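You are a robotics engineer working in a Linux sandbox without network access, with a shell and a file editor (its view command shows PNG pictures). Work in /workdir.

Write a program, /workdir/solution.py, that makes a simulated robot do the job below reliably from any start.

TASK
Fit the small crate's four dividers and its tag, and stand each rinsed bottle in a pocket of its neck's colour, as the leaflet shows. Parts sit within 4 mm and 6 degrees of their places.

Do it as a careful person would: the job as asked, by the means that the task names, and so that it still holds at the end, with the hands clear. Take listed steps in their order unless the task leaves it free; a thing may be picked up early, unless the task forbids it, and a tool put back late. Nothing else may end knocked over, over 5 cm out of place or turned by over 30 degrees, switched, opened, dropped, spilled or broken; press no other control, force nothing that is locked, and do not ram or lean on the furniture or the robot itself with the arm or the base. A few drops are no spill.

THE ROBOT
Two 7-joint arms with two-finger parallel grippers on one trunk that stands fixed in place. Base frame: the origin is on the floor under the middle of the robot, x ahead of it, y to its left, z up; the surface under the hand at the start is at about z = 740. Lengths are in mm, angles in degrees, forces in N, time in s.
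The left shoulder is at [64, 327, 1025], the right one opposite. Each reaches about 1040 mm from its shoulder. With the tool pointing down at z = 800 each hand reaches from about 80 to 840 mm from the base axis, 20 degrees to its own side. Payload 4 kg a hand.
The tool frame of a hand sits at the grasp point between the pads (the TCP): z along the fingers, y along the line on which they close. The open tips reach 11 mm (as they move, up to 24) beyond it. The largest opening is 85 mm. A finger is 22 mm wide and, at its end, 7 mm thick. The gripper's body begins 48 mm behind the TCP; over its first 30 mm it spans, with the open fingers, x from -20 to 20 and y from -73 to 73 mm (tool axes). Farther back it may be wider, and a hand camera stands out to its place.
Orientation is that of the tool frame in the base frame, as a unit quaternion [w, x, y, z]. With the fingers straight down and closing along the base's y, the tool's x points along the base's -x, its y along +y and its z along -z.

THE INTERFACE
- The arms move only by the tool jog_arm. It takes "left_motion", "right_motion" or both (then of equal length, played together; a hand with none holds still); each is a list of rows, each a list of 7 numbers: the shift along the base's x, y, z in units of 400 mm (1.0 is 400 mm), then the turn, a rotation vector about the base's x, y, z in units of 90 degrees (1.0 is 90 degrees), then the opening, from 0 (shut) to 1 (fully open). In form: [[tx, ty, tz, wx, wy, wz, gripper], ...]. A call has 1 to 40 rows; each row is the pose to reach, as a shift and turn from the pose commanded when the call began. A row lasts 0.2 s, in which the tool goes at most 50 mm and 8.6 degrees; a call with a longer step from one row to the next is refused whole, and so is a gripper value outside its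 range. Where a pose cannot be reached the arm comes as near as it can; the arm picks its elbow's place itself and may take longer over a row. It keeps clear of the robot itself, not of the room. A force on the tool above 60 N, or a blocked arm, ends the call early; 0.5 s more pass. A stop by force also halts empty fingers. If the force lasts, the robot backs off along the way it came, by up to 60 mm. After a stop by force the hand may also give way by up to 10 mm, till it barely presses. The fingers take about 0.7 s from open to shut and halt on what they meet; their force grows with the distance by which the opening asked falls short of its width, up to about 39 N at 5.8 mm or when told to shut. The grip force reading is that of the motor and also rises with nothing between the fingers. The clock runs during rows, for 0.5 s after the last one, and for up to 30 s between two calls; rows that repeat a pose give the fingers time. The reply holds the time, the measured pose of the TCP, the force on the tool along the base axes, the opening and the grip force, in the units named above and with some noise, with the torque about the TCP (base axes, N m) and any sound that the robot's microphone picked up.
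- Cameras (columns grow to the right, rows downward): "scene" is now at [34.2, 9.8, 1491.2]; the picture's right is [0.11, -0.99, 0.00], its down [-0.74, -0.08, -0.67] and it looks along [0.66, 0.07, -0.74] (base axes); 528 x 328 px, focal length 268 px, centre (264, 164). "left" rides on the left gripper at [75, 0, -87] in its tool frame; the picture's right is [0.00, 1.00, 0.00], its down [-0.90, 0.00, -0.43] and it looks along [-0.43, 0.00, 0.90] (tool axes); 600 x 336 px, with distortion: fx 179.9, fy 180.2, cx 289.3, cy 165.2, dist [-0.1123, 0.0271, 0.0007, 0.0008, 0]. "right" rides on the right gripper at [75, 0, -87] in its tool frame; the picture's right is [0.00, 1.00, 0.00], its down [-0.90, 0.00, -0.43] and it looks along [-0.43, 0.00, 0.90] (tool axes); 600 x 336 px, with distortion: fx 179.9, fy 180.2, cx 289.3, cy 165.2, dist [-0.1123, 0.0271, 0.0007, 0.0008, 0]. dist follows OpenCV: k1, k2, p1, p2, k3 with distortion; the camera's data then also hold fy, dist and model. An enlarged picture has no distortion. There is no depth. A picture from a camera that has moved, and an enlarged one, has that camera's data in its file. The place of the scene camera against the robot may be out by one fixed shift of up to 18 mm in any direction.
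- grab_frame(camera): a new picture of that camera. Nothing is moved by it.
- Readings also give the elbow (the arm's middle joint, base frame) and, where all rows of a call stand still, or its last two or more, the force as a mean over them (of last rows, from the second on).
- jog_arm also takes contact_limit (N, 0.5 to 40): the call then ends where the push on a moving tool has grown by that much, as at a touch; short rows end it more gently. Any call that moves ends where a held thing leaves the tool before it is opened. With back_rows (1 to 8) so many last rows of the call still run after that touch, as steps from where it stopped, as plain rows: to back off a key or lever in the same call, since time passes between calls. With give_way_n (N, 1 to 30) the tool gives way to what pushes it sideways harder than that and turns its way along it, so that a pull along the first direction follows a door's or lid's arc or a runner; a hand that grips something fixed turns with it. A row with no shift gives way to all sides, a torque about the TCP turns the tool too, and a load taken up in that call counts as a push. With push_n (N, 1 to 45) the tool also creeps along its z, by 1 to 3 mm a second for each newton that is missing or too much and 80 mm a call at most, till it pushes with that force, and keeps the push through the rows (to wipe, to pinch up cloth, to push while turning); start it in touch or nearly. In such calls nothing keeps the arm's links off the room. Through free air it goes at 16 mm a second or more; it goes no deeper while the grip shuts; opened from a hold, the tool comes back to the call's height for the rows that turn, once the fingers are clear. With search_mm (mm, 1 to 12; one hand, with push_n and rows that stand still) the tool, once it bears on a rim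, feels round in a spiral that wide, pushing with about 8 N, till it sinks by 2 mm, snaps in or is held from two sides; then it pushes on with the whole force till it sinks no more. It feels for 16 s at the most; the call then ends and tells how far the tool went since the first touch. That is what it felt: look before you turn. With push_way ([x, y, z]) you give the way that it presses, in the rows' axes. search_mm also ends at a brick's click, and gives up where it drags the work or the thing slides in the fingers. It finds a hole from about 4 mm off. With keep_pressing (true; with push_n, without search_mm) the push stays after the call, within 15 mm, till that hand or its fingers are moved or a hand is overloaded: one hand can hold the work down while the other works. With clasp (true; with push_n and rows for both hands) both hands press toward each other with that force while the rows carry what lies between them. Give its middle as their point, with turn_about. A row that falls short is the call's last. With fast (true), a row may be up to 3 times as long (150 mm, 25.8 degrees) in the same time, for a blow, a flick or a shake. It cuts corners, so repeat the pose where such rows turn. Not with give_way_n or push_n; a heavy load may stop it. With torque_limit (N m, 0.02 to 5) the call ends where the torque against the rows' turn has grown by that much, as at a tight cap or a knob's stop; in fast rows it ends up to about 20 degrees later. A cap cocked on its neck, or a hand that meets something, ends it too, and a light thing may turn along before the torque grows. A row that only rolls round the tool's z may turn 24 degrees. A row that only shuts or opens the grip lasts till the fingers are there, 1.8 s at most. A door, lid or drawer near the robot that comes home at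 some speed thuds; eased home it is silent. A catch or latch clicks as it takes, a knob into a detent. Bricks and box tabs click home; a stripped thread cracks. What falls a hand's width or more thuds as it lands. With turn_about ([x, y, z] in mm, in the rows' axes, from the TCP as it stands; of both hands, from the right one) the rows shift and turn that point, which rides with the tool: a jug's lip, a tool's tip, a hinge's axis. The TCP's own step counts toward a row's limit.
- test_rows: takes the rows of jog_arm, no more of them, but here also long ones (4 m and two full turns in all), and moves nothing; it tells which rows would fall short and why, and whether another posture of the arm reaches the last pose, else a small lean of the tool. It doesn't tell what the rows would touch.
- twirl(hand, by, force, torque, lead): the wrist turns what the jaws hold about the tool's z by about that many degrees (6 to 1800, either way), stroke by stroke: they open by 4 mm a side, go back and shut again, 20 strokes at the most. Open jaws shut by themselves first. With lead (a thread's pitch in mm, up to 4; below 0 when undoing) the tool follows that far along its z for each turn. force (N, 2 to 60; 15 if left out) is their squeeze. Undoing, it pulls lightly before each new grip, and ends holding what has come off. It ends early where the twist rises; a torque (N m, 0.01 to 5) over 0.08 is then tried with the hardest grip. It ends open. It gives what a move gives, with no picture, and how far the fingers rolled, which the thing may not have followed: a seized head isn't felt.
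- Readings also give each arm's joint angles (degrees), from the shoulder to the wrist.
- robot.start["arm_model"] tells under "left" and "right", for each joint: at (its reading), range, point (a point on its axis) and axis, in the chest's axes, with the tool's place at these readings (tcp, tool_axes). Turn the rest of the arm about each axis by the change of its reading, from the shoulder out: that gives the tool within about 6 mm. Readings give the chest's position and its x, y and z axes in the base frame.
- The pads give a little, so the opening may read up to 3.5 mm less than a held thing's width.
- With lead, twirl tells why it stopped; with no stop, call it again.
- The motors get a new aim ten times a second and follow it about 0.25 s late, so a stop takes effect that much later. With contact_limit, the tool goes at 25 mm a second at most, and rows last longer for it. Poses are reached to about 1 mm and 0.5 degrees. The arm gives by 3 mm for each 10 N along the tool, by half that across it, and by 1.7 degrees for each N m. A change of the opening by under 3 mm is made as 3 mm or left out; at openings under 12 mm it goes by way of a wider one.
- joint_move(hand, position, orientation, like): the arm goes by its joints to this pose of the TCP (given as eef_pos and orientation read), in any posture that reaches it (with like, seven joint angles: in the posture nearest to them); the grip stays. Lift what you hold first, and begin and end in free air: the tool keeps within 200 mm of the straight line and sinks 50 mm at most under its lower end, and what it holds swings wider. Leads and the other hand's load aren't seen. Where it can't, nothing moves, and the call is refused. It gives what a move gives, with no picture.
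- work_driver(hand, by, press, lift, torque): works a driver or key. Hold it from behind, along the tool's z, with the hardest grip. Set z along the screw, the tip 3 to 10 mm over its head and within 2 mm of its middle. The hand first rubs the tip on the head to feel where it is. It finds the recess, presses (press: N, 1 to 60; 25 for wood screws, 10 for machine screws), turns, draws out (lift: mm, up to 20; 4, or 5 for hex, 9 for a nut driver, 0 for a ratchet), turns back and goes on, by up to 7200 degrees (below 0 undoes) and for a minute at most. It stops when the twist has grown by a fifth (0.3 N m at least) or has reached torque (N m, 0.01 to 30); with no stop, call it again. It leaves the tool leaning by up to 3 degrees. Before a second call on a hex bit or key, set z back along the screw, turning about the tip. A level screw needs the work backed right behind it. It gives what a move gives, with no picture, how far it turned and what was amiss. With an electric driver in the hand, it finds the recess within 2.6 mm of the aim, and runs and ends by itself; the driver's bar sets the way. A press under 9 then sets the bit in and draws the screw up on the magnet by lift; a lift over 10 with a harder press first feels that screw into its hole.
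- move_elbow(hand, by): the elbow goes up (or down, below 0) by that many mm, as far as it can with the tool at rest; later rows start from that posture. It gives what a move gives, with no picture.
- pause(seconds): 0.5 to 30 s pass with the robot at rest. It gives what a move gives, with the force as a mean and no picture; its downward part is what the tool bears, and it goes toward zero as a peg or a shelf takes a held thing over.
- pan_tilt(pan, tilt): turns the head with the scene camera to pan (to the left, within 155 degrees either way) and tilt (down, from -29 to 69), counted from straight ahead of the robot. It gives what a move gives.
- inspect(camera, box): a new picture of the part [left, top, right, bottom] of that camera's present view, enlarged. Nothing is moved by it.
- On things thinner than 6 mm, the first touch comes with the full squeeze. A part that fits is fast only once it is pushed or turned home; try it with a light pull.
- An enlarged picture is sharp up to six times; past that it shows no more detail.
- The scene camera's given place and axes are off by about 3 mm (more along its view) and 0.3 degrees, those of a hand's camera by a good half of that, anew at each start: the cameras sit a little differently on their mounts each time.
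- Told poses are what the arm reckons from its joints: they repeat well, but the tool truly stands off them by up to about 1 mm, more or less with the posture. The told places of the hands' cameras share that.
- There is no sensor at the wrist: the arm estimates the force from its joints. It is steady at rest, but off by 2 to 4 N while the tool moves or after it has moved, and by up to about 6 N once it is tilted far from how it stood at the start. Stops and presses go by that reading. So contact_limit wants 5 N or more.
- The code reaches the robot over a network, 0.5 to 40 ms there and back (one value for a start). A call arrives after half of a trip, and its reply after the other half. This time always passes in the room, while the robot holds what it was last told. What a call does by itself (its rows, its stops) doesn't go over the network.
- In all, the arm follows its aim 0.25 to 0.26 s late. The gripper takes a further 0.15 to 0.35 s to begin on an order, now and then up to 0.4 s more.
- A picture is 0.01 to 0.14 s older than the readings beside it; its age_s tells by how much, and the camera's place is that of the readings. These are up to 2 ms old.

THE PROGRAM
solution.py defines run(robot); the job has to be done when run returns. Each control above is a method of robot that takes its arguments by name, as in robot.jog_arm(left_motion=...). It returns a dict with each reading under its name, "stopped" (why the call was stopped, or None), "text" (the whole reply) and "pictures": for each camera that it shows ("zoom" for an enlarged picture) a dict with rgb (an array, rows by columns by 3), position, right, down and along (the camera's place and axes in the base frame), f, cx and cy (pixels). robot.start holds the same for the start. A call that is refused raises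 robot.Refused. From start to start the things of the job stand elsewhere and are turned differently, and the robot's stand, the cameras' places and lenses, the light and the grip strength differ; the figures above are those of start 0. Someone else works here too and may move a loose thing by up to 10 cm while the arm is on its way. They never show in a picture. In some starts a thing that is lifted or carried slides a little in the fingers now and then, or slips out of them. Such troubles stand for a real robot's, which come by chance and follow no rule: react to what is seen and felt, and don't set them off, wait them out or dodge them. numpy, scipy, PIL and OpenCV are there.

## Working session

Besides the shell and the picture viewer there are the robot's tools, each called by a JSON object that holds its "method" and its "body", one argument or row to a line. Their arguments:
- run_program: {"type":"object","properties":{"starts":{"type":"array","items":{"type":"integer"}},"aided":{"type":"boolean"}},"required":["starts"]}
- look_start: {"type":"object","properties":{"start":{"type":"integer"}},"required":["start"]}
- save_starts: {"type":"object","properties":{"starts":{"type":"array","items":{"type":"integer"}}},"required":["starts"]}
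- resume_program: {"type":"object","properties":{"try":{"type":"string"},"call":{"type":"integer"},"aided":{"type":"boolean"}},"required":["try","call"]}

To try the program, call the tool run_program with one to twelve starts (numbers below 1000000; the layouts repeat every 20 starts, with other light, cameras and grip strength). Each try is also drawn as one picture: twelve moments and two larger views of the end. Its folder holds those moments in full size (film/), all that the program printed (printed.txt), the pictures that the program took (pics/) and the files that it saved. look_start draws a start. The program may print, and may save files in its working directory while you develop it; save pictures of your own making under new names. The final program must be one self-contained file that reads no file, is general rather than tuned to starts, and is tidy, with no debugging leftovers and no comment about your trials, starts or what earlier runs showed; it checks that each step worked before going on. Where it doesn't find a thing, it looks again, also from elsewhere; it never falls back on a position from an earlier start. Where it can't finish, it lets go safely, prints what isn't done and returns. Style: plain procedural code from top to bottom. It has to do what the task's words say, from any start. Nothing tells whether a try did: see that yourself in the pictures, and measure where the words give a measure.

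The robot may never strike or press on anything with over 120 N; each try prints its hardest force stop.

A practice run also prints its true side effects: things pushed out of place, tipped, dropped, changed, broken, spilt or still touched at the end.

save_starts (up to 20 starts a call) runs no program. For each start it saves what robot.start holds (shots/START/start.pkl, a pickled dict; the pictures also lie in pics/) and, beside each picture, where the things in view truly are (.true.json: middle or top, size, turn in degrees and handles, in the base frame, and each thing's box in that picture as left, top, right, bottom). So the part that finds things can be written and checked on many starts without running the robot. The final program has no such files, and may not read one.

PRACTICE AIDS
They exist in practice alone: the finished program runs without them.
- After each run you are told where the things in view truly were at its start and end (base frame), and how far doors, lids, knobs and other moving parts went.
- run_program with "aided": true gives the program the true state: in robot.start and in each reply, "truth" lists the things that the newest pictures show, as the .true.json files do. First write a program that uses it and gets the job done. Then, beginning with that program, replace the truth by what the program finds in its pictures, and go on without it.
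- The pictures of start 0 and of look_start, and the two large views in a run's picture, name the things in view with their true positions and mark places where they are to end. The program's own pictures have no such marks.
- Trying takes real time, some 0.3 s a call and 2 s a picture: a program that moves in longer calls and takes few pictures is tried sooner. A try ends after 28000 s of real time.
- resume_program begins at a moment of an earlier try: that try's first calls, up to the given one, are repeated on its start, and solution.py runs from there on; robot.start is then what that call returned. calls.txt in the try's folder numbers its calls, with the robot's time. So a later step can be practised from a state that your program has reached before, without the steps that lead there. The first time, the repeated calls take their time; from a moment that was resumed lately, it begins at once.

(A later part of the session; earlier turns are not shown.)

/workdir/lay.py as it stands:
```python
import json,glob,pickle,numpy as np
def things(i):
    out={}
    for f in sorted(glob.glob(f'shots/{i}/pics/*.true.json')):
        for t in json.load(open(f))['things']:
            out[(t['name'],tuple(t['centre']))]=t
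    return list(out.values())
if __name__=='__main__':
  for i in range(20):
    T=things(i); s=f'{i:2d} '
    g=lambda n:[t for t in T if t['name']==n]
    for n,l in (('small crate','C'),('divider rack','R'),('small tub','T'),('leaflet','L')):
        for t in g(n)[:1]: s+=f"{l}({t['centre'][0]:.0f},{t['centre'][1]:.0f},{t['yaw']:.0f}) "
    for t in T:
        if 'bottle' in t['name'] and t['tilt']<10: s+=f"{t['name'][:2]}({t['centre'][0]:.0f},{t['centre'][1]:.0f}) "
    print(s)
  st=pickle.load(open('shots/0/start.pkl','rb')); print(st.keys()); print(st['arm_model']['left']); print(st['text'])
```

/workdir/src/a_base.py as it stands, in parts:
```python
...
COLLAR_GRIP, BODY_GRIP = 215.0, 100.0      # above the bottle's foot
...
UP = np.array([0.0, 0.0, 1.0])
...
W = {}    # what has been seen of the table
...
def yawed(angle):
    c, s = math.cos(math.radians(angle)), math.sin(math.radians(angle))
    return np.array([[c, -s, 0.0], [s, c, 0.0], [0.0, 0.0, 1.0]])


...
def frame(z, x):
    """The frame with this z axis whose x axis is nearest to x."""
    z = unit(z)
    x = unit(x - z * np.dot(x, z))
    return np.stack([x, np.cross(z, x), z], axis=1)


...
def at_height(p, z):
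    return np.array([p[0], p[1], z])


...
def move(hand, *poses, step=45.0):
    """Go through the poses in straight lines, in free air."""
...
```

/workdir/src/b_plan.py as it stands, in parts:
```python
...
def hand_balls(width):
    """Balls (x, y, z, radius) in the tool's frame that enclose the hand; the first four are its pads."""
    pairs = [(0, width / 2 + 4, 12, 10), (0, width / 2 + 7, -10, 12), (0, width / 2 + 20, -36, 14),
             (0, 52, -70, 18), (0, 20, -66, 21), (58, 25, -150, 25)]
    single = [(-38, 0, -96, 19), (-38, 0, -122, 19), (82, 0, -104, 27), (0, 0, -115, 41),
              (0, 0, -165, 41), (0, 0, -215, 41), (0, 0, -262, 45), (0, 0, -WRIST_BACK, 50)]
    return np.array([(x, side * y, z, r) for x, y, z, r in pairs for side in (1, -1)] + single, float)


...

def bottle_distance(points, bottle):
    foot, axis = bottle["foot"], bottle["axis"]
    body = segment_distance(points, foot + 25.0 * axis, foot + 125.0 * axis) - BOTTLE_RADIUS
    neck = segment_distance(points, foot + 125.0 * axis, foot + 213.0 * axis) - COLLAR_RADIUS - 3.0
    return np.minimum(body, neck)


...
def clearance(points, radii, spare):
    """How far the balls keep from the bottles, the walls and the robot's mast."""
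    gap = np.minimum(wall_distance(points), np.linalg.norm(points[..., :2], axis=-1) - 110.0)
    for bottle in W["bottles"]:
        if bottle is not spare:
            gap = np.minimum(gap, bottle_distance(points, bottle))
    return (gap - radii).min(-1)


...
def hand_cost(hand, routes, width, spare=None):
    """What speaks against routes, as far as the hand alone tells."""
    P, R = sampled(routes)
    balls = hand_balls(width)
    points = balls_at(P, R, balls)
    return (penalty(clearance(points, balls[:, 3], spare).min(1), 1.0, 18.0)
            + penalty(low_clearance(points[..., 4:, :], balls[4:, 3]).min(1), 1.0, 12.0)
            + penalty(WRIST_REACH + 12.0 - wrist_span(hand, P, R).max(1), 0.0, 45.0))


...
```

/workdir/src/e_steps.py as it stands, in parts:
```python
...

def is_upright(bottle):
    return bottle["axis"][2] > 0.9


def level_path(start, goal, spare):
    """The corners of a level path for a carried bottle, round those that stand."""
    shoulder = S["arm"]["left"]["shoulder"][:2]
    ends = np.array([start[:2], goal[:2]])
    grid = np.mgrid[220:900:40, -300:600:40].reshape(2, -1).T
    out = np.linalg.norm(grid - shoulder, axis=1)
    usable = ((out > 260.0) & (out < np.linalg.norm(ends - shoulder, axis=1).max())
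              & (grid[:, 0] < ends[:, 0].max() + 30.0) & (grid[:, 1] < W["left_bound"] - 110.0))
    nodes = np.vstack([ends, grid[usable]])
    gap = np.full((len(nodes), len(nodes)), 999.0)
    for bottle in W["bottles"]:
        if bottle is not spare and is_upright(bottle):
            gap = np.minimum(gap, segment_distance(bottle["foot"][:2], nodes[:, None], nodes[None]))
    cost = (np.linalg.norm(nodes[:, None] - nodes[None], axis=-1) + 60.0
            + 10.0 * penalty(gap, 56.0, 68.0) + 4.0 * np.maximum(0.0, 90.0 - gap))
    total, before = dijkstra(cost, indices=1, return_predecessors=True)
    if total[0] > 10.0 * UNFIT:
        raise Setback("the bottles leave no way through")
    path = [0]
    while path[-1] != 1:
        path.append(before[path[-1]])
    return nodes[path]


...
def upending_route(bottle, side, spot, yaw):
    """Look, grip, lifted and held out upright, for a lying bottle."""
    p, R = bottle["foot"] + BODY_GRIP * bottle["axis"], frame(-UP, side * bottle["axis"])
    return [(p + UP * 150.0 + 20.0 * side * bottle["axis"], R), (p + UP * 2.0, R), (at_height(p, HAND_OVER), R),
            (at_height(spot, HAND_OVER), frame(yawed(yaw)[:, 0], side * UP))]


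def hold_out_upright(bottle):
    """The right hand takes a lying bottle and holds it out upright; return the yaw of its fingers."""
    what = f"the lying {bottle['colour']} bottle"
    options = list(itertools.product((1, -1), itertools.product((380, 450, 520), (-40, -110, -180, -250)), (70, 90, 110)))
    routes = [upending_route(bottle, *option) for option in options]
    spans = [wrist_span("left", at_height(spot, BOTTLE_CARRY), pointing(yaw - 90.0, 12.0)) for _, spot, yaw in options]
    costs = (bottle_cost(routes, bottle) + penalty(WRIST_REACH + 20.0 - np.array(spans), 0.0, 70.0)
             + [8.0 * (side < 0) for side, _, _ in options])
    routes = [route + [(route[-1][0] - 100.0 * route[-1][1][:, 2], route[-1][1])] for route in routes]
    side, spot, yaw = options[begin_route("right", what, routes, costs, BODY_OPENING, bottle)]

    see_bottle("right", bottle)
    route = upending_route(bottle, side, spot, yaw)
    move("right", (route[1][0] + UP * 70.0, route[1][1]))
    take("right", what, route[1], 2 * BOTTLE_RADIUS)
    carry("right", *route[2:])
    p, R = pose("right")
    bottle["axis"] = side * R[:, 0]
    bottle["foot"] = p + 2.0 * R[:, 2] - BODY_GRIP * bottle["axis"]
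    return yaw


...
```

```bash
CLUTTER_TOP = TABLE + 270.0        # nothing on the table is taller
''')
s=s.replace('''UP = np.array([0.0, 0.0, 1.0])
''','''HANDS = ("left", "right")
UP = np.array([0.0, 0.0, 1.0])
''')
s=s.replace('''UNFIT = 1000.0                     # the cost from which a route is not taken
''','''TIP = 24.0                         # from the TCP to the ends of the shut fingers
UNFIT = 1000.0                     # the cost from which a route is not taken

# ---------------------------------------------------------------------------- how things are handled

PLATE_GRIP, TAG_GRIP = DIVIDER_HEIGHT - 8.0, TAG_HEIGHT - 3.0      # the TCP above their lower edge
PLATE_OPENING, TAG_OPENING, COLLAR_OPENING, BODY_OPENING = 24.0, 62.0, 56.0, 68.0
PLATE_CARRY, BOTTLE_CARRY = RIM + PLATE_GRIP + 18.0, RIM + COLLAR_GRIP + 20.0    # heights of the TCP
TAG_CARRY, HAND_OVER = RIM + TAG_GRIP + 8.0, TABLE + 210.0
PLATE_TILTS, BOTTLE_TILTS, TAG_TILTS = (0, 12, -12, 25, -25), (0, 14, 27, 40), (10, 17, 25)
NUDGES = [(0, 0, 0), (1.5, 0, 0), (-1.5, 0, 0), (0, 1.5, 0), (0, -1.5, 0), (3, 0, 0), (-3, 0, 0)]
''')
s=s.replace('''def settle(hand, goal):
    """Go to a pose and take out what the readings show to be left over."""
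    move(hand, goal, step=30.0)
''','''def settle(hand, goal, steps=True):
    """Go to a pose and take out what the readings show to be left over."""
    if steps:
        move(hand, goal, step=30.0)
''')
s=s.replace('''def feel(hand, goal, limit=7.0):''','''def feel(hand, goal, limit=7.0, step=20.0):''')
s=s.replace('''goal[0] - p) / 20.0 + 1e-6)''','''goal[0] - p) / step + 1e-6)''')
open(p,'w').write(s)
E
cat > src/c_see.py <<'E'
# ---------------------------------------------------------------------------- pictures

def project(view, points):
    """The pixels at which a picture shows points."""
    d = np.asarray(points, float) - view["position"]
    depth = np.maximum(d @ view["along"], 1.0)
    x, y = d @ view["right"] / depth, d @ view["down"] / depth
    if view.get("dist") is not None:
        k1, k2, p1, p2, _ = view["dist"]
        r2 = x * x + y * y
        k = 1.0 + k1 * r2 + k2 * r2 * r2
        x, y = x * k + 2 * p1 * x * y + p2 * (r2 + 2 * x * x), y * k + p1 * (r2 + 2 * y * y) + 2 * p2 * x * y
    return np.stack([view["cx"] + view["f"] * x, view["cy"] + view.get("fy", view["f"]) * y], -1)


def picture(camera):
    return call("grab_frame", camera=camera)["pictures"][camera]


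def enlarged(camera, whole, points, most=4.0):
    """A picture of the part of the whole view that holds the points."""
    size = np.array(whole["rgb"].shape[1::-1], float)
    pixels = np.clip(project(whole, points).reshape(-1, 2), 0.0, size)
    low, high = pixels.min(0), pixels.max(0)
    half = size / 2 * np.clip(((high - low) / size).max(), 1.0 / most, 0.9)
    middle = np.clip((low + high) / 2, half, size - half)
    box = [float(v) for v in (*(middle - half), *(middle + half))]
    return call("inspect", camera=camera, box=box)["pictures"]["zoom"]


def around(point, radius):
    return point + radius * np.vstack([np.eye(3), -np.eye(3)])


def set_crate(place):
    W["crate"] = np.array(place, float)
    W["boxes"]["crate"] = W["crate"], CRATE_HALF, RIM
    for bottle in W["bottles"]:
        if "side" in bottle:
            bottle["foot"] = pocket(place, bottle["colour"], bottle["side"])


def begin_seeing():
    W.update(bottles=[], boxes={}, vacant=[], fitted=set(), left_bound=450.0, far_bound=900.0, stale=True)


def divider_is_in(length, offset):
    return (length, offset) in W["fitted"]


E
cat > src/dev.py <<'E'


# ======== development hooks (aided runs only) ========
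import pickle, time, os
D = {"truth": [], "log": [], "n": 0, "pics": True, "known": {}}
_call = call
np.set_printoptions(precision=1, suppress=True, linewidth=220)


def call(control, **a):
    r = _call(control, **a)
    D["n"] += 1
    if "truth" in r and r.get("pictures"):
        D["truth"] = r["truth"]
    if control in ("jog_arm", "joint_move"):
        h = a.get("hand") or ("left" if "left_motion" in a else "right")
        print(f"  #{D['n']} t={r['time']} {control[:3]} {h[0]} p={r[h+'_eef_pos']} F={r[h+'_contact_force']} M={r[h+'_moment']} o={r[h+'_opening']} q={np.round(r[h+'_joint angles']).astype(int).tolist()}",
              "lim" if "contact_limit" in a else "", (r["stopped"] or "")[:90])
        extra = [l for l in r["text"].split("\n") if "sound" in l or "short" in l or "heard" in l]
        if extra: print("     TEXT", extra)
    return r


def log(kind, views, **more):
    if not D["pics"]:
        return
    D["log"].append(dict(kind=kind, n=D["n"], views=[{k: v for k, v in view.items() if k != "rgb"} for view in views],
                         calls=list(D["shots"][-len(views):]), truth=D["truth"], now={k: v for k, v in S["now"].items() if k not in ("pictures", "text", "arm_model", "truth")},
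                         world=pickle.loads(pickle.dumps(W)), **pickle.loads(pickle.dumps(more))))
    pickle.dump(D["log"], open("looks.pkl", "wb"))


D["shots"] = []
_picture, _enlarged = picture, enlarged


def picture(camera):
    v = _picture(camera); D["shots"].append((D["n"], camera)); return v


def enlarged(camera, whole, points, most=4.0):
    keep = D["truth"]
    v = _enlarged(camera, whole, points, most); D["shots"].append((D["n"], "zoom"))
    D["truth"] = merged(keep, D["truth"])
    return v


def merged(a, b):
    out = {}
    for t in list(a) + list(b):
        out[(t["name"], tuple(np.round(np.array(t["centre"]) / 8)))] = t
    res = []
    for t in out.values():
        if not any(u["name"] == t["name"] and np.linalg.norm(np.array(u["centre"]) - t["centre"]) < 12 for u in res):
            res.append(t)
    return res


def named(name):
    return [t for t in D["truth"] if t["name"] == name]


def true_crate(t):
    c = np.array(t["centre"], float) - 4.5 * yawed(t["yaw"])[:, 0]
    return np.array([c[0], c[1], t["yaw"]])


def true_bottle(t, tubyaw=None):
    colour = t["name"].split("-")[0]
    c = np.array(t["centre"], float)
    if t["tilt"] < 30:
        axis = UP
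    else:
        base = tubyaw + 90
        axis = yawed(base if colour in ("pink", "purple") else base + 180)[:, 0]
    return {"colour": colour, "foot": c - 114.0 * axis, "axis": axis}


def survey():
    for hand in HANDS:
        go_home(hand)
    views, truth = [], []
    call("pan_tilt", pan=25.0, tilt=48.0)
    call("pause", seconds=0.5)
    whole = picture("scene"); views.append(whole); truth = merged(truth, D["truth"])
    cr = named("small crate")
    for corners in ([(250, 240), (600, 240), (250, 580), (600, 580)], [(550, 200), (900, 200), (550, 600), (900, 600)]):
        views.append(enlarged("scene", whole, [(x, y, z) for x, y in corners for z in (760, 975)]))
    call("pan_tilt", pan=8.0, tilt=48.0)
    call("pause", seconds=0.5)
    whole = picture("scene"); views.append(whole); truth = merged(truth, D["truth"])
    D["truth"] = truth
    c = true_crate(named("small crate")[0])
    views.append(enlarged("scene", whole, placed(c, [(x, y, z) for x in (-175, 175) for y in (-105, 105) for z in (760, 900)])))
    tag = (named("long divider") + named("short divider"))
    rk = named("divider rack")
    if rk:
        rack = np.array([*rk[0]["centre"][:2], rk[0]["yaw"]], float)
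    else:
        t = named("long divider")[0]
        rack = np.array([*(np.array(t["centre"]) - 34 * yawed(t["yaw"] + 90)[:, 0])[:2], t["yaw"]], float)
        rack = W["boxes"].get("rack", (rack,))[0]
    views.append(enlarged("scene", whole, placed(rack, [(x, y, z) for x in (-175, 175) for y in (-70, 70) for z in (740, 870)])))
    truth = merged(truth, D["truth"])
    call("pan_tilt", pan=-22.0, tilt=48.0)
    call("pause", seconds=0.5)
    whole = picture("scene"); views.append(whole); truth = merged(truth, D["truth"])
    D["truth"] = truth
    tb = named("small tub")[0]
    tub = np.array([*tb["centre"][:2], tb["yaw"]], float)
    views.append(enlarged("scene", whole, placed(tub, [(x, y, z) for x in (-200, 200) for y in (-165, 165) for z in (740, 815)])))
    views.append(enlarged("scene", whole, around(np.array([tub[0] + 320, tub[1] + 50, 880]), 190)))
    truth = merged(truth, D["truth"])
    for hand in HANDS:
        views.append(picture(hand)); truth = merged(truth, D["truth"])
    D["truth"] = truth
    log("survey", views)
    W["bottles"] = []
    set_crate(c)
    W["boxes"]["rack"] = rack, RACK_HALF, RACK_FLOOR + DIVIDER_HEIGHT
    W["boxes"]["tub"] = tub, np.array([185.0, 149.0]), TUB_RIM
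    W["plates"] = []
    W["fitted"] = set()
    for t in named("long divider") + named("short divider"):
        length = LONG if t["name"][0] == "l" else SHORT
        if box_distance(np.array(t["centre"], float), c, CRATE_HALF, RIM) < 0:
            W["fitted"].add((length, PITCH * round(((np.array(t["centre"]) - at_height(c, 0)) @ yawed(c[2]))[0] / PITCH)))
        elif t["tilt"] < 8:
            W["plates"].append({"length": length, "place": np.array([*t["centre"][:2], t["yaw"]], float)})
    if not W["plates"]:
        W["boxes"]["rack"] = rack, RACK_HALF, TABLE + 26.0
    t = named("crate tag")
    W["tag"] = np.array([*t[0]["centre"][:2], t[0]["yaw"]], float) if t else None
    for t in truth:
        if t["name"].endswith("bottle"):
            b = true_bottle(t, tub[2])
            for side in (1, -1):
                if np.linalg.norm(b["foot"] - pocket(c, b["colour"], side)) < 20:
                    b["side"] = side
            W["bottles"].append(b)
    W["left_bound"] = max([W["left_bound"]] + [b["foot"][1] + 39.0 for b in W["bottles"]])
    W["far_bound"] = max([W["far_bound"], tub[0] + 400.0])
    W["stale"] = False
    print("SURVEY", W["crate"], len(W["plates"]), len(W["bottles"]), W["left_bound"], "reach", reach_left_over(W["crate"][None]))


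def rest():
    call("pause", seconds=0.5)


def see_crate(hand):
    rest()
    whole = picture(hand); views = [whole]
    views.append(enlarged(hand, whole, placed(W["crate"], [(x, y, RIM) for x in (-150, 150) for y in (-90, 90)])))
    log("crate", views, hand=hand, load=(S["load"][hand] or {}).get("what"))
    c = true_crate(named("small crate")[0])
    print("CRATE", c, "change", c - W["crate"], [(t["name"], t["centre"], t.get("yaw"), t.get("tilt")) for t in D["truth"]
          if np.linalg.norm(np.array(t["centre"])[:2] - pose(hand)[0][:2]) < 25 and t["name"] != "marble"])
    moved = np.linalg.norm((c - W["crate"])[:2])
    c[2] = W["crate"][2] + wrapped(c[2] - W["crate"][2])
    set_crate(c)
    if moved > 40 and S["load"][hand] is None:
        raise Setback("the crate has been moved")


def see_plate(hand, plate):
    rest()
    whole = picture(hand); views = [whole]
    top = RACK_FLOOR + DIVIDER_HEIGHT
    for end in (1, -1):
        views.append(enlarged(hand, whole, placed(plate["place"], [(end * x, y, top) for x in (0, plate["length"] / 2 + 15) for y in (-20, 20)])))
    log("plate", views, hand=hand, plate=plate)
    t = min(named("long divider" if plate["length"] == LONG else "short divider"), key=lambda t: np.linalg.norm(t["centre"][:2] - plate["place"][:2]))
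    new = np.array([*t["centre"][:2], t["yaw"]], float)
    print("PLATE", new, "change", new - plate["place"], t["tilt"])
    if np.linalg.norm((new - plate["place"])[:2]) > 20:
        raise Setback("the divider has been moved")
    plate["place"] = new


def see_divider_in(hand, length, offset):
    g = groove(length, offset)
    t = min(named("long divider" if length == LONG else "short divider"), key=lambda t: np.linalg.norm(t["centre"][:2] - g[:2]))
    print("IN", t["centre"], t["yaw"], t["tilt"], "groove", g)
    ok = np.linalg.norm(t["centre"] - at_height(g, 801)) < 4
    if ok:
        W["fitted"].add((length, offset))
    if not W["plates"]:
        W["boxes"]["rack"] = W["boxes"]["rack"][0], RACK_HALF, TABLE + 26.0
    return ok


def see_bottle(hand, bottle):
    rest()
    whole = picture(hand); views = [whole]
    heights = (30, 228) if not is_upright(bottle) else (189, 228)
    views.append(enlarged(hand, whole, np.vstack([around(bottle["foot"] + h * bottle["axis"], 40) for h in heights])))
    log("bottle", views, hand=hand, bottle=bottle)
    middle = bottle["foot"] + 114 * bottle["axis"]
    ts = named(bottle["colour"] + "-necked bottle")
    if not ts:
        raise Setback("the bottle is not to be seen")
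    t = min(ts, key=lambda t: np.linalg.norm(t["centre"] - middle))
    change = t["centre"] - middle
    print("BOTTLE", bottle["colour"], t["centre"], t["yaw"], t["tilt"], "change", change)
    if np.linalg.norm(change) > 25 or (t["tilt"] < 30) != is_upright(bottle):
        raise Setback("the bottle has been moved")
    bottle["foot"] = bottle["foot"] + change


def see_tag(hand):
    rest()
    whole = picture(hand); views = [whole]
    views.append(enlarged(hand, whole, around(at_height(W["tag"], 800), 50)))
    log("tag", views, hand=hand)
    t = named("crate tag")[0]
    new = np.array([*t["centre"][:2], t["yaw"]], float)
    print("TAG", new, "change", new - W["tag"], t["tilt"])
    if np.linalg.norm((new - W["tag"])[:2]) > 20:
        raise Setback("the tag has been moved")
    W["tag"] = new


_attempt = attempt


def attempt(what, step, *a):
    print("=====", what, "t", S["now"]["time"], "cpu", round(time.process_time()))
    return _attempt(what, step, *a)


_choose = choose


def choose(hand, routes, costs, width, spare=None, from_here=False):
    b = _choose(hand, routes, costs, width, spare, from_here)
    print("CHOOSE", hand, len(routes), "->", b[0], "cost", round(float(b[2]), 1), "prior", None if b[0] is None else round(float(costs[b[0]]), 1), b[1])
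    return b


_run = run


def run(robot):
    _run(robot)
    if D["pics"]:
        survey()
E
cat > build.sh <<'E'
#!/bin/sh
# build.sh [dev file] -> solution.py
cd /workdir; cat src/a_base.py src/b_plan.py src/c_see.py $(ls src/d_*.py 2>/dev/null) src/e_steps.py $1 > solution.py; python3 -m py_compile solution.py
E
chmod +x build.sh; ./build.sh src/dev.py
cat > fake.py <<'E'
"""Kinematic stand-in for the robot: checks planning on the saved layouts."""
import sys, pickle, importlib.util, numpy as np, io, contextlib, time
from scipy.spatial.transform import Rotation
import lay
def loadsol(path='solution.py'):
    sp=importlib.util.spec_from_file_location('sol',path); m=importlib.util.module_from_spec(sp); sp.loader.exec_module(m); return m
class Refused(Exception): pass
class Fake:
    Refused=Refused
    def __init__(s,m,i,shift=None):
        s.m=m; s.start=pickle.load(open(f'shots/{i}/start.pkl','rb')); s.t=0.
        s.q={h:np.array(s.start[h+'_joint angles']) for h in m.HANDS}; s.o={h:85. for h in m.HANDS}
        s.held={h:None for h in m.HANDS}; s.T=[]; s.maxy=0; s.notes=[]
        T=lay.things(i); tub=[t for t in T if t['name']=='small tub'][0]
        for t in T:
            if 'yaw' not in t: continue
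            R=m.yawed(t['yaw'])
            if 'bottle' in t['name'] and t['tilt']>30:
                ax=m.yawed(tub['yaw']+(90 if t['name'][0]=='p' else 270))[:,0]; R=m.frame(ax,m.UP)
            s.T.append(dict(name=t['name'],p=np.array(t['centre'],float),R=R))
        if shift: shift(s.T)
    def pose(s,h):
        p,R,_,_=s.m.forward(h,s.q[h]); return p[0],R[0]
    def reply(s,stopped=None):
        r={'stopped':stopped,'time':round(s.t,1),'text':''}
        for h in s.m.HANDS:
            p,R=s.pose(h); x,y,z,w=Rotation.from_matrix(R).as_quat()
            r.update({h+'_eef_pos':np.round(p,1).tolist(),h+'_orientation':[w,x,y,z],h+'_joint angles':s.q[h].tolist(),h+'_opening':s.o[h],h+'_contact_force':0,h+'_moment':0})
        return r
    def follow(s,h):
        p,R=s.pose(h); pts,rad=s.m.arm_balls(h,s.q[h],s.o[h]); s.maxy=max(s.maxy,(pts[0,:,1]+rad).max())
        for t,dp,dR in s.held[h] or []: t['p']=p+R@dp; t['R']=R@dR
    def jog_arm(s,left_motion=None,right_motion=None,contact_limit=None):
        h='left' if left_motion else 'right'; rows=np.array(left_motion or right_motion); m=s.m
        assert len(rows)<=40,len(rows)
        p0,R0=s.pose(h); last=(p0,R0); s.t+=.5
        for row in rows:
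            p,R=p0+row[:3]*400,m.turn_by(row[3:6]*90)@R0
            d=np.linalg.norm(p-last[0]); a=np.linalg.norm(m.turn_between(last[1],R))
            assert d<=50 and a<=8.6,(d,a)
            s.t+=max(.2,d/25 if contact_limit else 0)
            q,miss=m.inverse(h,p[None],R[None],s.q[h][None],8); s.q[h]=q[0]; last=(p,R)
            if miss[0]>3: s.notes.append(f'miss {h} {miss[0]:.0f} at {p.round()}')
            s.follow(h)
        g=rows[-1,6]*85; p,R=s.pose(h)
        if g>1:
            if abs(g-s.o[h])>1: s.t+=1
            s.o[h]=g
            if s.held[h]:
                t=s.held[h][0][0]; s.held[h]=None
                if not any(s.held[k] and s.held[k][0][0] is t for k in s.held):
                    c=[u for u in s.T if u['name']=='small crate'][0]
                    if 'divider' in t['name']: t['p'][2]=801
                    if 'tag' in t['name']: t['p'][2]=852.5
                    if 'bottle' in t['name'] and t['R'][2,2]>.9: t['p'][2]=860
        elif s.o[h]>0 and not s.held[h]:
            s.t+=1; s.o[h]=0.
            for t in s.T:
                l=t['R'].T@(p-t['p']); n=t['name']; w=None
                if 'bottle' in n and np.hypot(l[0],l[1])<8 and abs(l[2])<114: w=37.6 if l[2]>70 else 58.5
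                if 'divider' in n and 'rack' not in n and abs(l[0])<40 and abs(l[1])<5 and 0<l[2]<60: w=2.7
                if 'tag' in n and np.hypot(l[0],l[1])<8 and 0<l[2]<42: w=50.2
                if n=='small crate' and abs(abs(l[1])-75)<5 and abs(l[0])<130 and l[2]<62: w=13.
                if w:
                    ts=[t]+([u for u in s.T if 'divider' in u['name'] and np.linalg.norm((u['p']-t['p'])[:2])<85] if w==13. else [])
                    s.held[h]=[(u,R.T@(u['p']-p),R.T@u['R']) for u in ts]; s.o[h]=w; break
        if contact_limit==10.0:
            s.q[h]=m.inverse(h,(p+m.UP*7)[None],R[None],s.q[h][None],8)[0][0]; return s.reply('touch')
        return s.reply()
    def joint_move(s,hand,position,orientation,like):
        a=s.q[hand].copy(); b=np.array(like); s.t+=1+abs(a-b).max()/20
        for f in np.linspace(0,1,12): s.q[hand]=a+f*(b-a); s.follow(hand)
        return s.reply()
    def pause(s,seconds): s.t+=seconds+.5; return s.reply()
    def pan_tilt(s,**k): s.t+=1.3; return s.reply()
    def truth(s):
        return [dict(name=t['name'],centre=np.round(t['p'],1).tolist(),yaw=s.m.heading(t['R'][:,0]),tilt=float(np.degrees(np.arccos(np.clip(t['R'][2,2],-1,1))))) for t in s.T]
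    def grab_frame(s,camera): return {'pictures':{camera:s.start['pictures'][camera]},'truth':s.truth()}
    def inspect(s,camera,box): return {'pictures':{'zoom':s.start['pictures'][camera]},'truth':s.truth()}
def one(i,path='solution.py',shift=None):
    m=loadsol(path); m.D['pics']=False; f=Fake(m,i,shift); out=io.StringIO(); t0=time.process_time()
    try:
        with contextlib.redirect_stdout(out): m.run(f)
    except Exception as e:
        import traceback; out.write(traceback.format_exc())
    txt=out.getvalue(); open(f'v/fake{i}.txt','w').write(txt); L=txt.strip().split('\n')
    costs=[l.split('cost ')[1].split()[0].split('.')[0] for l in L if l.startswith('CHOOSE')]
    print(i,f"t={f.t:.0f} cpu={time.process_time()-t0:.0f} maxy={f.maxy:.0f}/{m.W['left_bound']:.0f}",[l.split('reach')[1] for l in L if l.startswith('SURVEY')][:1],'costs',' '.join(costs),'|',L[-1][:90],flush=True)
    for l in sorted(set([l for l in L if l.startswith(('Setback','While'))]))[:6]+f.notes[:3]: print('     ',l[:150])
if __name__=='__main__':
    for i in (map(int,sys.argv[1:]) if sys.argv[1:] else range(20)): one(i)
E
export OMP_NUM_THREADS=1 OPENBLAS_NUM_THREADS=1; time python3 fake.py 7; grep -v "^  #" v/fake7.txt | head -90
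```

```text
7 t=485 cpu=9 maxy=428/450 [' [135.7]'] costs 3 1 7 12 3 1000 1000 1000 1000 6 1000 1000 1000 1000 3 1000 1000 1000 1000 32 1000 1000 1000 1000 1000 21 21 | Not done: green bottle 2, orange bottle 2, pink bottle 2, purple bottle 2
      Setback with green bottle 2: the right hand has no clear way to the lying green bottle
      Setback with orange bottle 2: the right hand has no clear way to the lying orange bottle
      Setback with pink bottle 2: the right hand has no clear way to the lying pink bottle
      Setback with purple bottle 2: the right hand has no clear way to the lying purple bottle
===== the long divider t 16.1 cpu 0
SURVEY [488.8  71.5 -87. ] 4 8 450.0 reach [135.7]
CHOOSE left 20 -> 0 cost 3.5 prior 0.0 [ 17.6  13.  -32.7  94.8   7.3  74.3  37.4]
PLATE [332.  67. -89.] change [0. 0. 0.] 0.0
CRATE [488.8  71.5 -87. ] change [0. 0. 0.] [('small crate', [489.0, 67.0, 800.0], -87.0, 0.0), ('long divider', [488.7, 71.5, 933.0], -86.99999828112773, 0.0)]
CRATE [488.8  71.5 -87. ] change [0. 0. 0.] [('small crate', [489.0, 67.0, 800.0], -87.0, 0.0), ('long divider', [488.7, 71.5, 801.0], -86.99999828112777, 0.0)]
IN [488.7, 71.5, 801.0] -86.99999828112777 0.0 groove [488.8  71.5 -87. ]
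===== short divider 1 t 61.9 cpu 1
CHOOSE left 120 -> 50 cost 1.4 prior 0.0 [ 32.   18.5 -31.6  87.9   9.9  76.3  24.4]
PLATE [299. -13. -89.] change [0. 0. 0.] 0.0
CRATE [488.8  71.5 -87. ] change [0. 0. 0.] [('short divider', [485.1, 140.4, 933.0], -176.99999828112774, 0.0)]
CRATE [488.8  71.5 -87. ] change [0. 0. 0.] [('short divider', [485.2, 140.4, 801.0], -176.99999828112774, 0.0)]
IN [485.2, 140.4, 801.0] -176.99999828112774 0.0 groove [485.2 140.4   3. ]
===== short divider 2 t 101.4 cpu 2
CHOOSE left 80 -> 0 cost 7.0 prior 0.0 [-16.6   2.  -55.  106.3   1.7  72.5  50.2]
PLATE [296. 147. -89.] change [0. 0. 0.] 0.0
CRATE [488.8  71.5 -87. ] change [0. 0. 0.] [('small crate', [489.0, 67.0, 800.0], -87.0, 0.0), ('long divider', [488.7, 71.5, 801.0], -86.99999828112777, 0.0), ('short divider', [488.7, 71.5, 933.0], 3.00000171887231, 0.0)]
CRATE [488.8  71.5 -87. ] change [0. 0. 0.] [('small crate', [489.0, 67.0, 800.0], -87.0, 0.0), ('long divider', [488.7, 71.5, 801.0], -86.99999828112777, 0.0), ('short divider', [488.7, 71.5, 801.0], 3.0000017188722956, 0.0)]
IN [488.7, 71.5, 801.0] 3.0000017188722956 0.0 groove [488.8  71.5   3. ]
===== short divider 3 t 144.0 cpu 3
CHOOSE left 40 -> 22 cost 12.1 prior 6.0 [  45.7   -3.8    3.4  111.     0.2   72.7 -133.3]
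PLATE [262. 146. -89.] change [0. 0. 0.] 0.0
CRATE [488.8  71.5 -87. ] change [0. 0. 0.] [('short divider', [492.4, 2.6, 933.0], -176.9999974853888, 0.0)]
CRATE [488.8  71.5 -87. ] change [0. 0. 0.] [('short divider', [492.4, 2.5, 801.0], -176.99999748538886, 0.0)]
IN [492.4, 2.5, 801.0] -176.99999748538886 0.0 groove [492.4   2.6   3. ]
===== green bottle 1 t 186.8 cpu 4
CHOOSE left 196 -> 56 cost 3.2 prior 1.2 [  9.3   4.1   5.1 103.1  -0.4  72.8 -24.3]
BOTTLE green [390.0, 302.0, 854.0] -44.0 0.0 change [0. 0. 0.]
CRATE [488.8  71.5 -87. ] change [0. 0. 0.] [('green-necked bottle', [517.8, 176.7, 994.0], -82.66786957088796, 0.0)]
BOTTLE green [517.8, 176.6, 860.0] -82.66786957088792 0.0 change [-0.  -0.1  0. ]
===== green bottle 2 t 217.1 cpu 5
CHOOSE right 72 -> None cost 1000.0 prior None None
Setback with green bottle 2: the right hand has no clear way to the lying green bottle
SURVEY [488.8  71.5 -87. ] 0 8 450.0 reach [135.7]
CHOOSE right 72 -> None cost 1000.0 prior None None
Setback with green bottle 2: the right hand has no clear way to the lying green bottle
SURVEY [488.8  71.5 -87. ] 0 8 450.0 reach [135.7]
CHOOSE right 72 -> None cost 1000.0 prior None None
Setback with green bottle 2: the right hand has no clear way to the lying green bottle
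SURVEY [488.8  71.5 -87. ] 0 8 450.0 reach [135.7]
CHOOSE right 72 -> None cost 1000.0 prior None None
Setback with green bottle 2: the right hand has no clear way to the lying green bottle
===== orange bottle 1 t 241.1 cpu 5
SURVEY [488.8  71.5 -87. ] 0 8 450.0 reach [135.7]
CHOOSE left 196 -> 4 cost 6.6 prior 1.2 [-31.  -13.5 -31.6 116.6  -7.3  75.1  13.4]
BOTTLE orange [273.0, 287.0, 854.0] -126.0 0.0 change [0. 0. 0.]
CRATE [488.8  71.5 -87. ] change [0. 0. 0.] [('orange-necked bottle', [521.4, 107.8, 994.0], -165.3181394137446, 0.0)]
BOTTLE orange [521.4, 107.7, 860.0] -165.31813941374455 0.0 change [-0.  -0.1  0. ]
===== orange bottle 2 t 277.5 cpu 6
CHOOSE right 72 -> None cost 1000.0 prior None None
Setback with orange bottle 2: the right hand has no clear way to the lying orange bottle
SURVEY [488.8  71.5 -87. ] 0 8 450.0 reach [135.7]
CHOOSE right 72 -> None cost 1000.0 prior None None
Setback with orange bottle 2: the right hand has no clear way to the lying orange bottle
SURVEY [488.8  71.5 -87. ] 0 8 450.0 reach [135.7]
CHOOSE right 72 -> None cost 1000.0 prior None None
Setback with orange bottle 2: the right hand has no clear way to the lying orange bottle
SURVEY [488.8  71.5 -87. ] 0 8 450.0 reach [135.7]
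CHOOSE right 72 -> None cost 1000.0 prior None None
Setback with orange bottle 2: the right hand has no clear way to the lying orange bottle
===== pink bottle 1 t 302.8 cpu 7
SURVEY [488.8  71.5 -87. ] 0 8 450.0 reach [135.7]
CHOOSE left 196 -> 4 cost 3.2 prior 1.2 [-0.9 28.6  2.  69.1 -1.  82.2  0.9]
BOTTLE pink [573.0, 347.0, 854.0] -35.0 0.0 change [0. 0. 0.]
CRATE [488.8  71.5 -87. ] change [0. 0. 0.] [('pink-necked bottle', [525.0, 38.8, 994.0], -93.9369426177628, 0.0)]
BOTTLE pink [525.0, 38.9, 860.0] -93.93694261776277 0.0 change [-0.   0.1  0. ]
===== pink bottle 2 t 340.2 cpu 8
CHOOSE right 72 -> None cost 1000.0 prior None None
Setback with pink bottle 2: the right hand has no clear way to the lying pink bottle
SURVEY [488.8  71.5 -87. ] 0 8 450.0 reach [135.7]
CHOOSE right 72 -> None cost 1000.0 prior None None
Setback with pink bottle 2: the right hand has no clear way to the lying pink bottle
SURVEY [488.8  71.5 -87. ] 0 8 450.0 reach [135.7]
CHOOSE right 72 -> None cost 1000.0 prior None None
Setback with pink bottle 2: the right hand has no clear way to the lying pink bottle
SURVEY [488.8  71.5 -87. ] 0 8 450.0 reach [135.7]
CHOOSE right 72 -> None cost 1000.0 prior None None
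Setback with pink bottle 2: the right hand has no clear way to the lying pink bottle
===== purple bottle 1 t 364.8 cpu 8
SURVEY [488.8  71.5 -87. ] 0 8 450.0 reach [135.7]
CHOOSE left 196 -> 175 cost 32.7 prior 18.6 [   6.5    6.9  -31.8  116.3   29.7   89.9 -145.5]
BOTTLE purple [273.0, 398.0, 854.0] -109.0 0.0 change [0. 0. 0.]
CRATE [488.8  71.5 -87. ] change [0. 0. 0.] [('purple-necked bottle', [528.6, -30.0, 994.0], 90.77780876431179, 0.0)]
BOTTLE purple [528.6, -30.0, 860.0] 90.77780876431186 0.0 change [-0.   0.1  0. ]
===== purple bottle 2 t 410.0 cpu 9
CHOOSE right 72 -> None cost 1000.0 prior None None
Setback with purple bottle 2: the right hand has no clear way to the lying purple bottle
SURVEY [488.8  71.5 -87. ] 0 8 450.0 reach [135.7]
CHOOSE right 72 -> None cost 1000.0 prior None None
Setback with purple bottle 2: the right hand has no clear way to the lying purple bottle
real	0m9.910s
user	0m9.004s
sys	0m0.696s
```

```bash
cd /workdir
python3 mont.py v/m.png 3 1.15 runs/006_start7/pics/0{14,18,22}_zoom.png runs/005_start0/pics/0{50_right,51_zoom,53_right,54_zoom,59_right,65_right}.png
```

```text
(no output)
```

View /workdir/v/m.png

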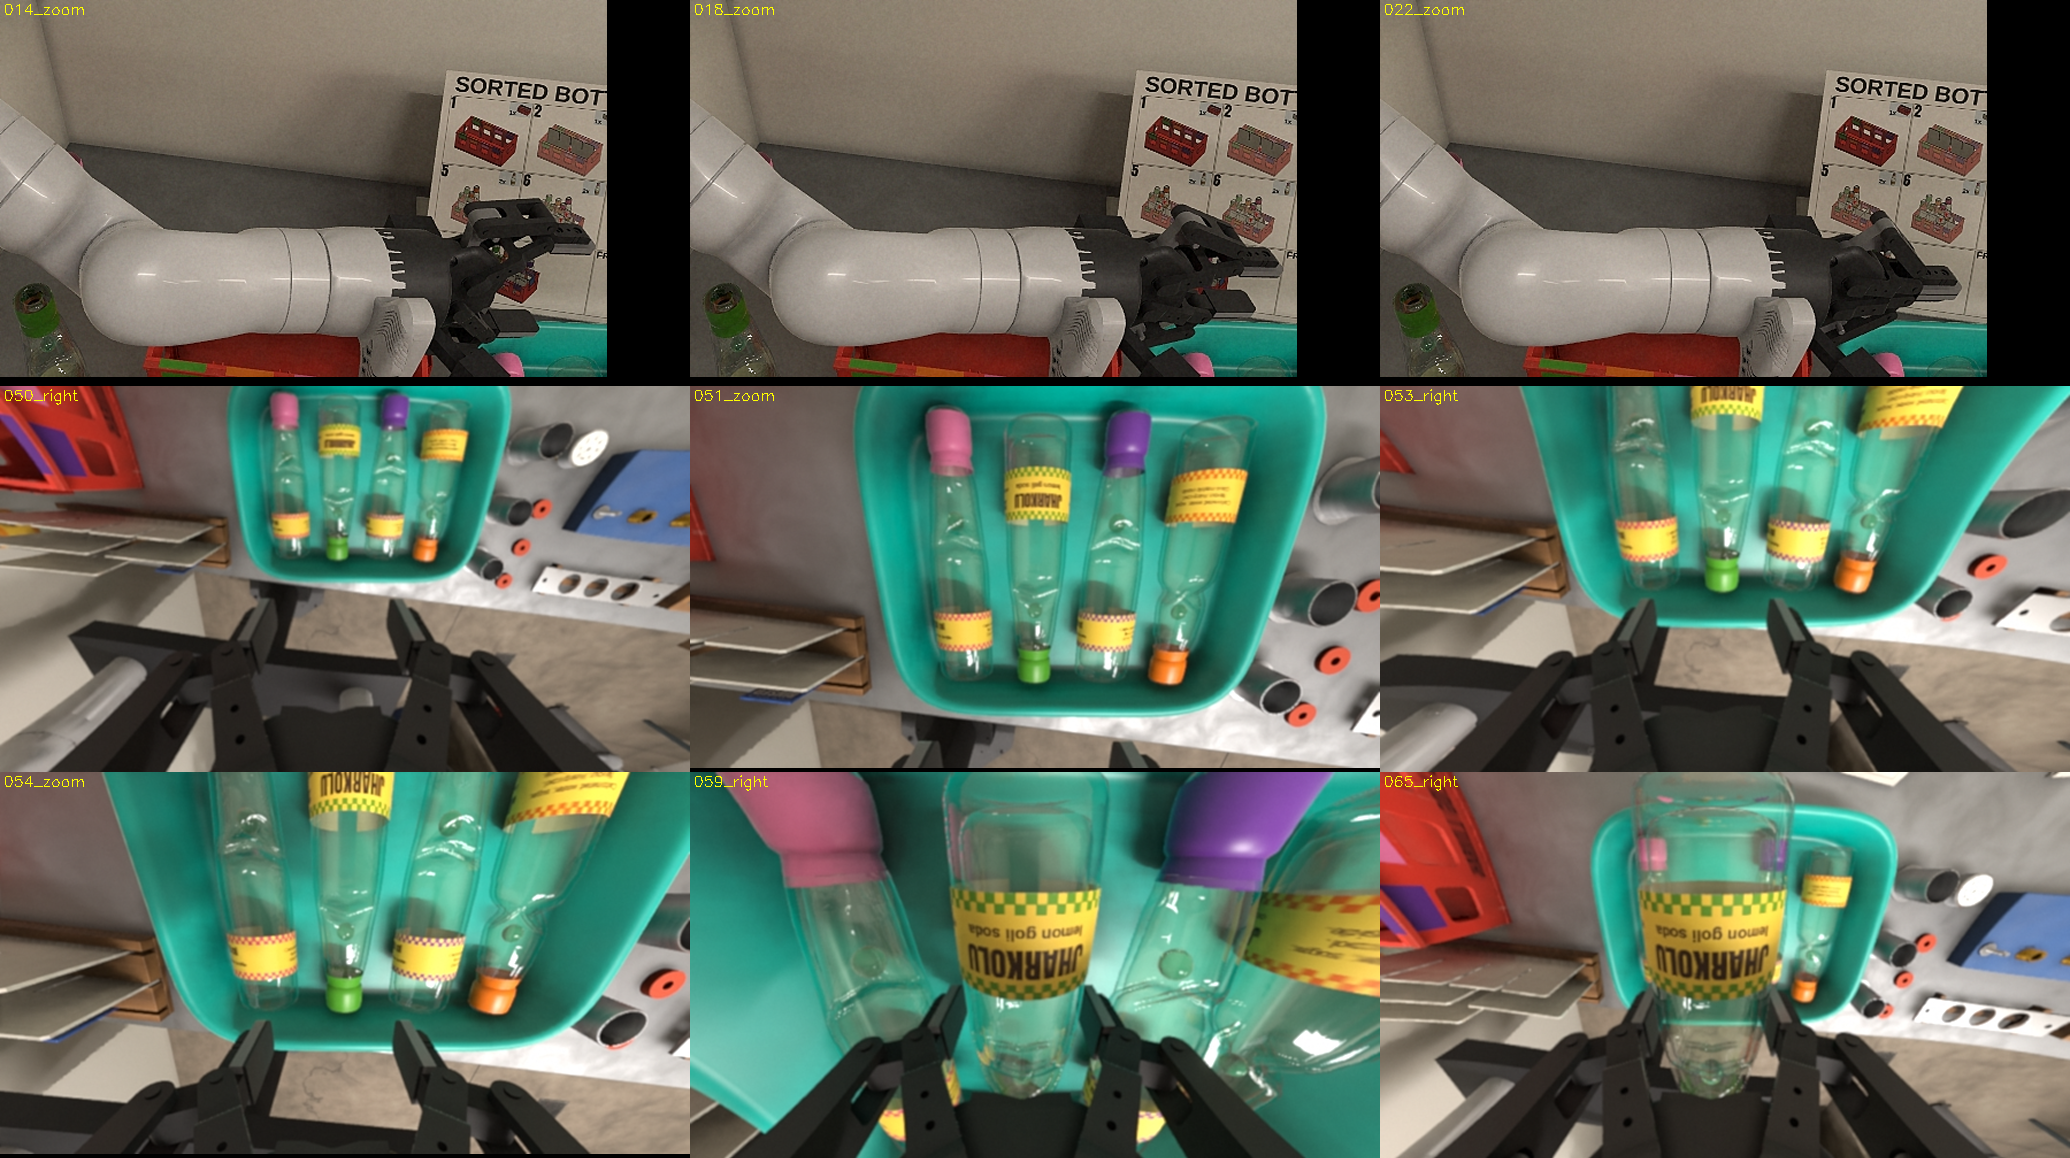

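```bash
cd /workdir && python3 - <<'E'
p='src/b_plan.py'; s=open(p).read()
s=s.replace("the first four are its pads.","the first six are its fingers.")
s=s.replace("points[..., 4:, :], balls[4:, 3]","points[..., 6:, :], balls[6:, 3]")
s=s.replace('''        if bottle is not spare:
            gap = np.minimum(gap, bottle_distance(points, bottle))''','''        if bottle is not spare and is_upright(bottle):
            gap = np.minimum(gap, bottle_distance(points, bottle))''')
s=s.replace('''keep from the bottles, the walls''','''keep from the standing bottles, the walls''')
s=s.replace('''def bottle_distance(''','''def is_upright(bottle):
    return bottle["axis"][2] > 0.9


def bottle_distance(''')
open(p,'w').write(s)
p='src/e_steps.py'; s=open(p).read()
s=s.replace('''def is_upright(bottle):
    return bottle["axis"][2] > 0.9


''','')
s=s.replace('''    p, R = bottle["foot"] + BODY_GRIP * bottle["axis"], frame(-UP, side * bottle["axis"])
    return [(p + UP * 150.0 + 20.0 * side * bottle["axis"], R), (p + UP * 2.0, R), (at_height(p, HAND_OVER), R),
            (at_height(spot, HAND_OVER), frame(yawed(yaw)[:, 0], side * UP))]
''','''    p, across = bottle["foot"] + BODY_GRIP * bottle["axis"], np.cross(UP, bottle["axis"])
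    off_middle = np.dot(p - at_height(W["boxes"]["tub"][0], p[2]), across)
    lean = 0.12 * np.sign(off_middle) if 80.0 < abs(off_middle) < 170.0 else 0.0     # away from the tub's wall
    R = frame(lean * across - UP, side * bottle["axis"])
    return [(p - 150.0 * R[:, 2] + 20.0 * R[:, 0], R), (p - BODY_SHORT * R[:, 2], R), (at_height(p, HAND_OVER), R),
            (at_height(spot, HAND_OVER), frame(yawed(yaw)[:, 0], side * UP))]
''')
s=s.replace('''move("right", (route[1][0] + UP * 70.0, route[1][1]))''','''move("right", (route[1][0] - 70.0 * route[1][1][:, 2], route[1][1]))''')
s=s.replace('''p + 2.0 * R[:, 2] - BODY_GRIP''','''p + BODY_SHORT * R[:, 2] - BODY_GRIP''')
open(p,'w').write(s)
p='src/a_base.py'; s=open(p).read()
s=s.replace('''PLATE_OPENING, TAG''','''BODY_SHORT = 4.0                   # the TCP stays this far short of a lying bottle's axis
PLATE_OPENING, TAG''')
open(p,'w').write(s)
E
./build.sh src/dev.py; export OMP_NUM_THREADS=1 OPENBLAS_NUM_THREADS=1; (python3 fake.py 0 1 2 3 4 5 6 7 8 9 > v/fa.txt & python3 fake.py 10 11 12 13 14 15 16 17 18 19 > v/fb.txt; wait); cat v/fa.txt v/fb.txt
```

```text
0 t=642 cpu=16 maxy=572/582 [' [-82.8]'] costs 18 9 16 8 3 25 10 25 13 14 14 41 6 12 11 2 5 20 27 20 | The dividers, the bottles and the tag are in the crate.
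1 t=698 cpu=17 maxy=477/492 [' [-111.5]'] costs 86 31 18 8 6 6 15 8 26 24 13 21 14 5 18 26 1 19 27 1000 27 | The dividers, the bottles and the tag are in the crate.
2 t=647 cpu=13 maxy=500/516 [' [116.8]'] costs 3 1 5 5 5 9 5 43 13 14 8 5 9 34 2 14 1000 21 21 | The dividers, the bottles and the tag are in the crate.
3 t=646 cpu=14 maxy=572/588 [' [-92.3]'] costs 39 16 18 13 9 39 9 34 20 14 13 11 6 11 14 2 12 22 32 22 | The dividers, the bottles and the tag are in the crate.
4 t=625 cpu=13 maxy=490/506 [' [157.4]'] costs 3 1 4 8 3 8 5 7 12 11 42 5 26 10 1 15 69 22 22 | The dividers, the bottles and the tag are in the crate.
5 t=626 cpu=13 maxy=530/546 [' [171.8]'] costs 3 1 6 11 6 9 11 3 12 14 4 5 13 45 1 14 28 23 23 | The dividers, the bottles and the tag are in the crate.
6 t=633 cpu=13 maxy=447/463 [' [147.8]'] costs 2 1 5 5 11 9 10 45 13 14 8 5 15 7 1 19 1000 21 21 | The dividers, the bottles and the tag are in the crate.
7 t=626 cpu=14 maxy=421/450 [' [135.7]'] costs 2 1 7 12 3 11 11 5 14 14 6 12 39 65 8 12 1000 21 21 | The dividers, the bottles and the tag are in the crate.
8 t=627 cpu=13 maxy=433/450 [' [98.9]'] costs 3 3 4 11 6 9 6 38 13 16 11 5 26 13 1 14 1000 21 21 | The dividers, the bottles and the tag are in the crate.
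9 t=631 cpu=15 maxy=530/538 [' [26.9]'] costs 4 3 6 10 17 9 12 14 13 18 42 6 21 16 2 14 1000 36 36 | The dividers, the bottles and the tag are in the crate.
10 t=608 cpu=14 maxy=430/450 [' [14.7]'] costs 3 24 3 4 14 9 24 18 14 10 10 6 13 4 2 7 21 22 21 | The dividers, the bottles and the tag are in the crate.
11 t=629 cpu=13 maxy=467/473 [' [5.8]'] costs 13 5 10 14 12 10 10 16 15 11 12 6 20 55 2 41 1000 45 45 | The dividers, the bottles and the tag are in the crate.
12 t=630 cpu=13 maxy=424/450 [' [18.9]'] costs 19 7 12 16 12 12 10 16 18 11 25 6 38 28 3 42 1000 30 30 | The dividers, the bottles and the tag are in the crate.
13 t=663 cpu=15 maxy=564/536 [' [-124.8]'] costs 28 11 9 7 6 14 8 10 18 13 13 12 6 18 46 2 19 26 1000 26 | The dividers, the bottles and the tag are in the crate.
14 t=629 cpu=13 maxy=435/450 [' [50.1]'] costs 10 4 10 13 12 9 11 20 14 11 12 6 21 27 2 41 1000 25 25 | The dividers, the bottles and the tag are in the crate.
15 t=641 cpu=13 maxy=535/536 [' [179.3]'] costs 3 1 7 12 23 8 10 3 12 9 43 6 25 5 2 15 41 22 22 | The dividers, the bottles and the tag are in the crate.
16 t=606 cpu=14 maxy=490/501 [' [20.1]'] costs 1000 1000 1000 1000 27 14 40 8 8 10 37 13 9 17 5 10 13 1 13 42 1000 42 | Not done: the long divider
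      Setback with the long divider: the left hand has no clear way to the long divider
17 t=635 cpu=15 maxy=458/473 [' [121.5]'] costs 2 1 6 4 7 9 11 14 13 8 44 6 13 18 1 15 1000 21 21 | The dividers, the bottles and the tag are in the crate.
18 t=651 cpu=16 maxy=507/517 [' [-56.8]'] costs 9 2 4 4 10 29 8 10 18 13 11 16 6 18 23 2 17 1000 39 39 | The dividers, the bottles and the tag are in the crate.
19 t=627 cpu=14 maxy=541/557 [' [100.9]'] costs 3 2 4 4 7 9 5 9 14 11 42 6 15 14 2 21 1000 21 21 | The dividers, the bottles and the tag are in the crate.
```

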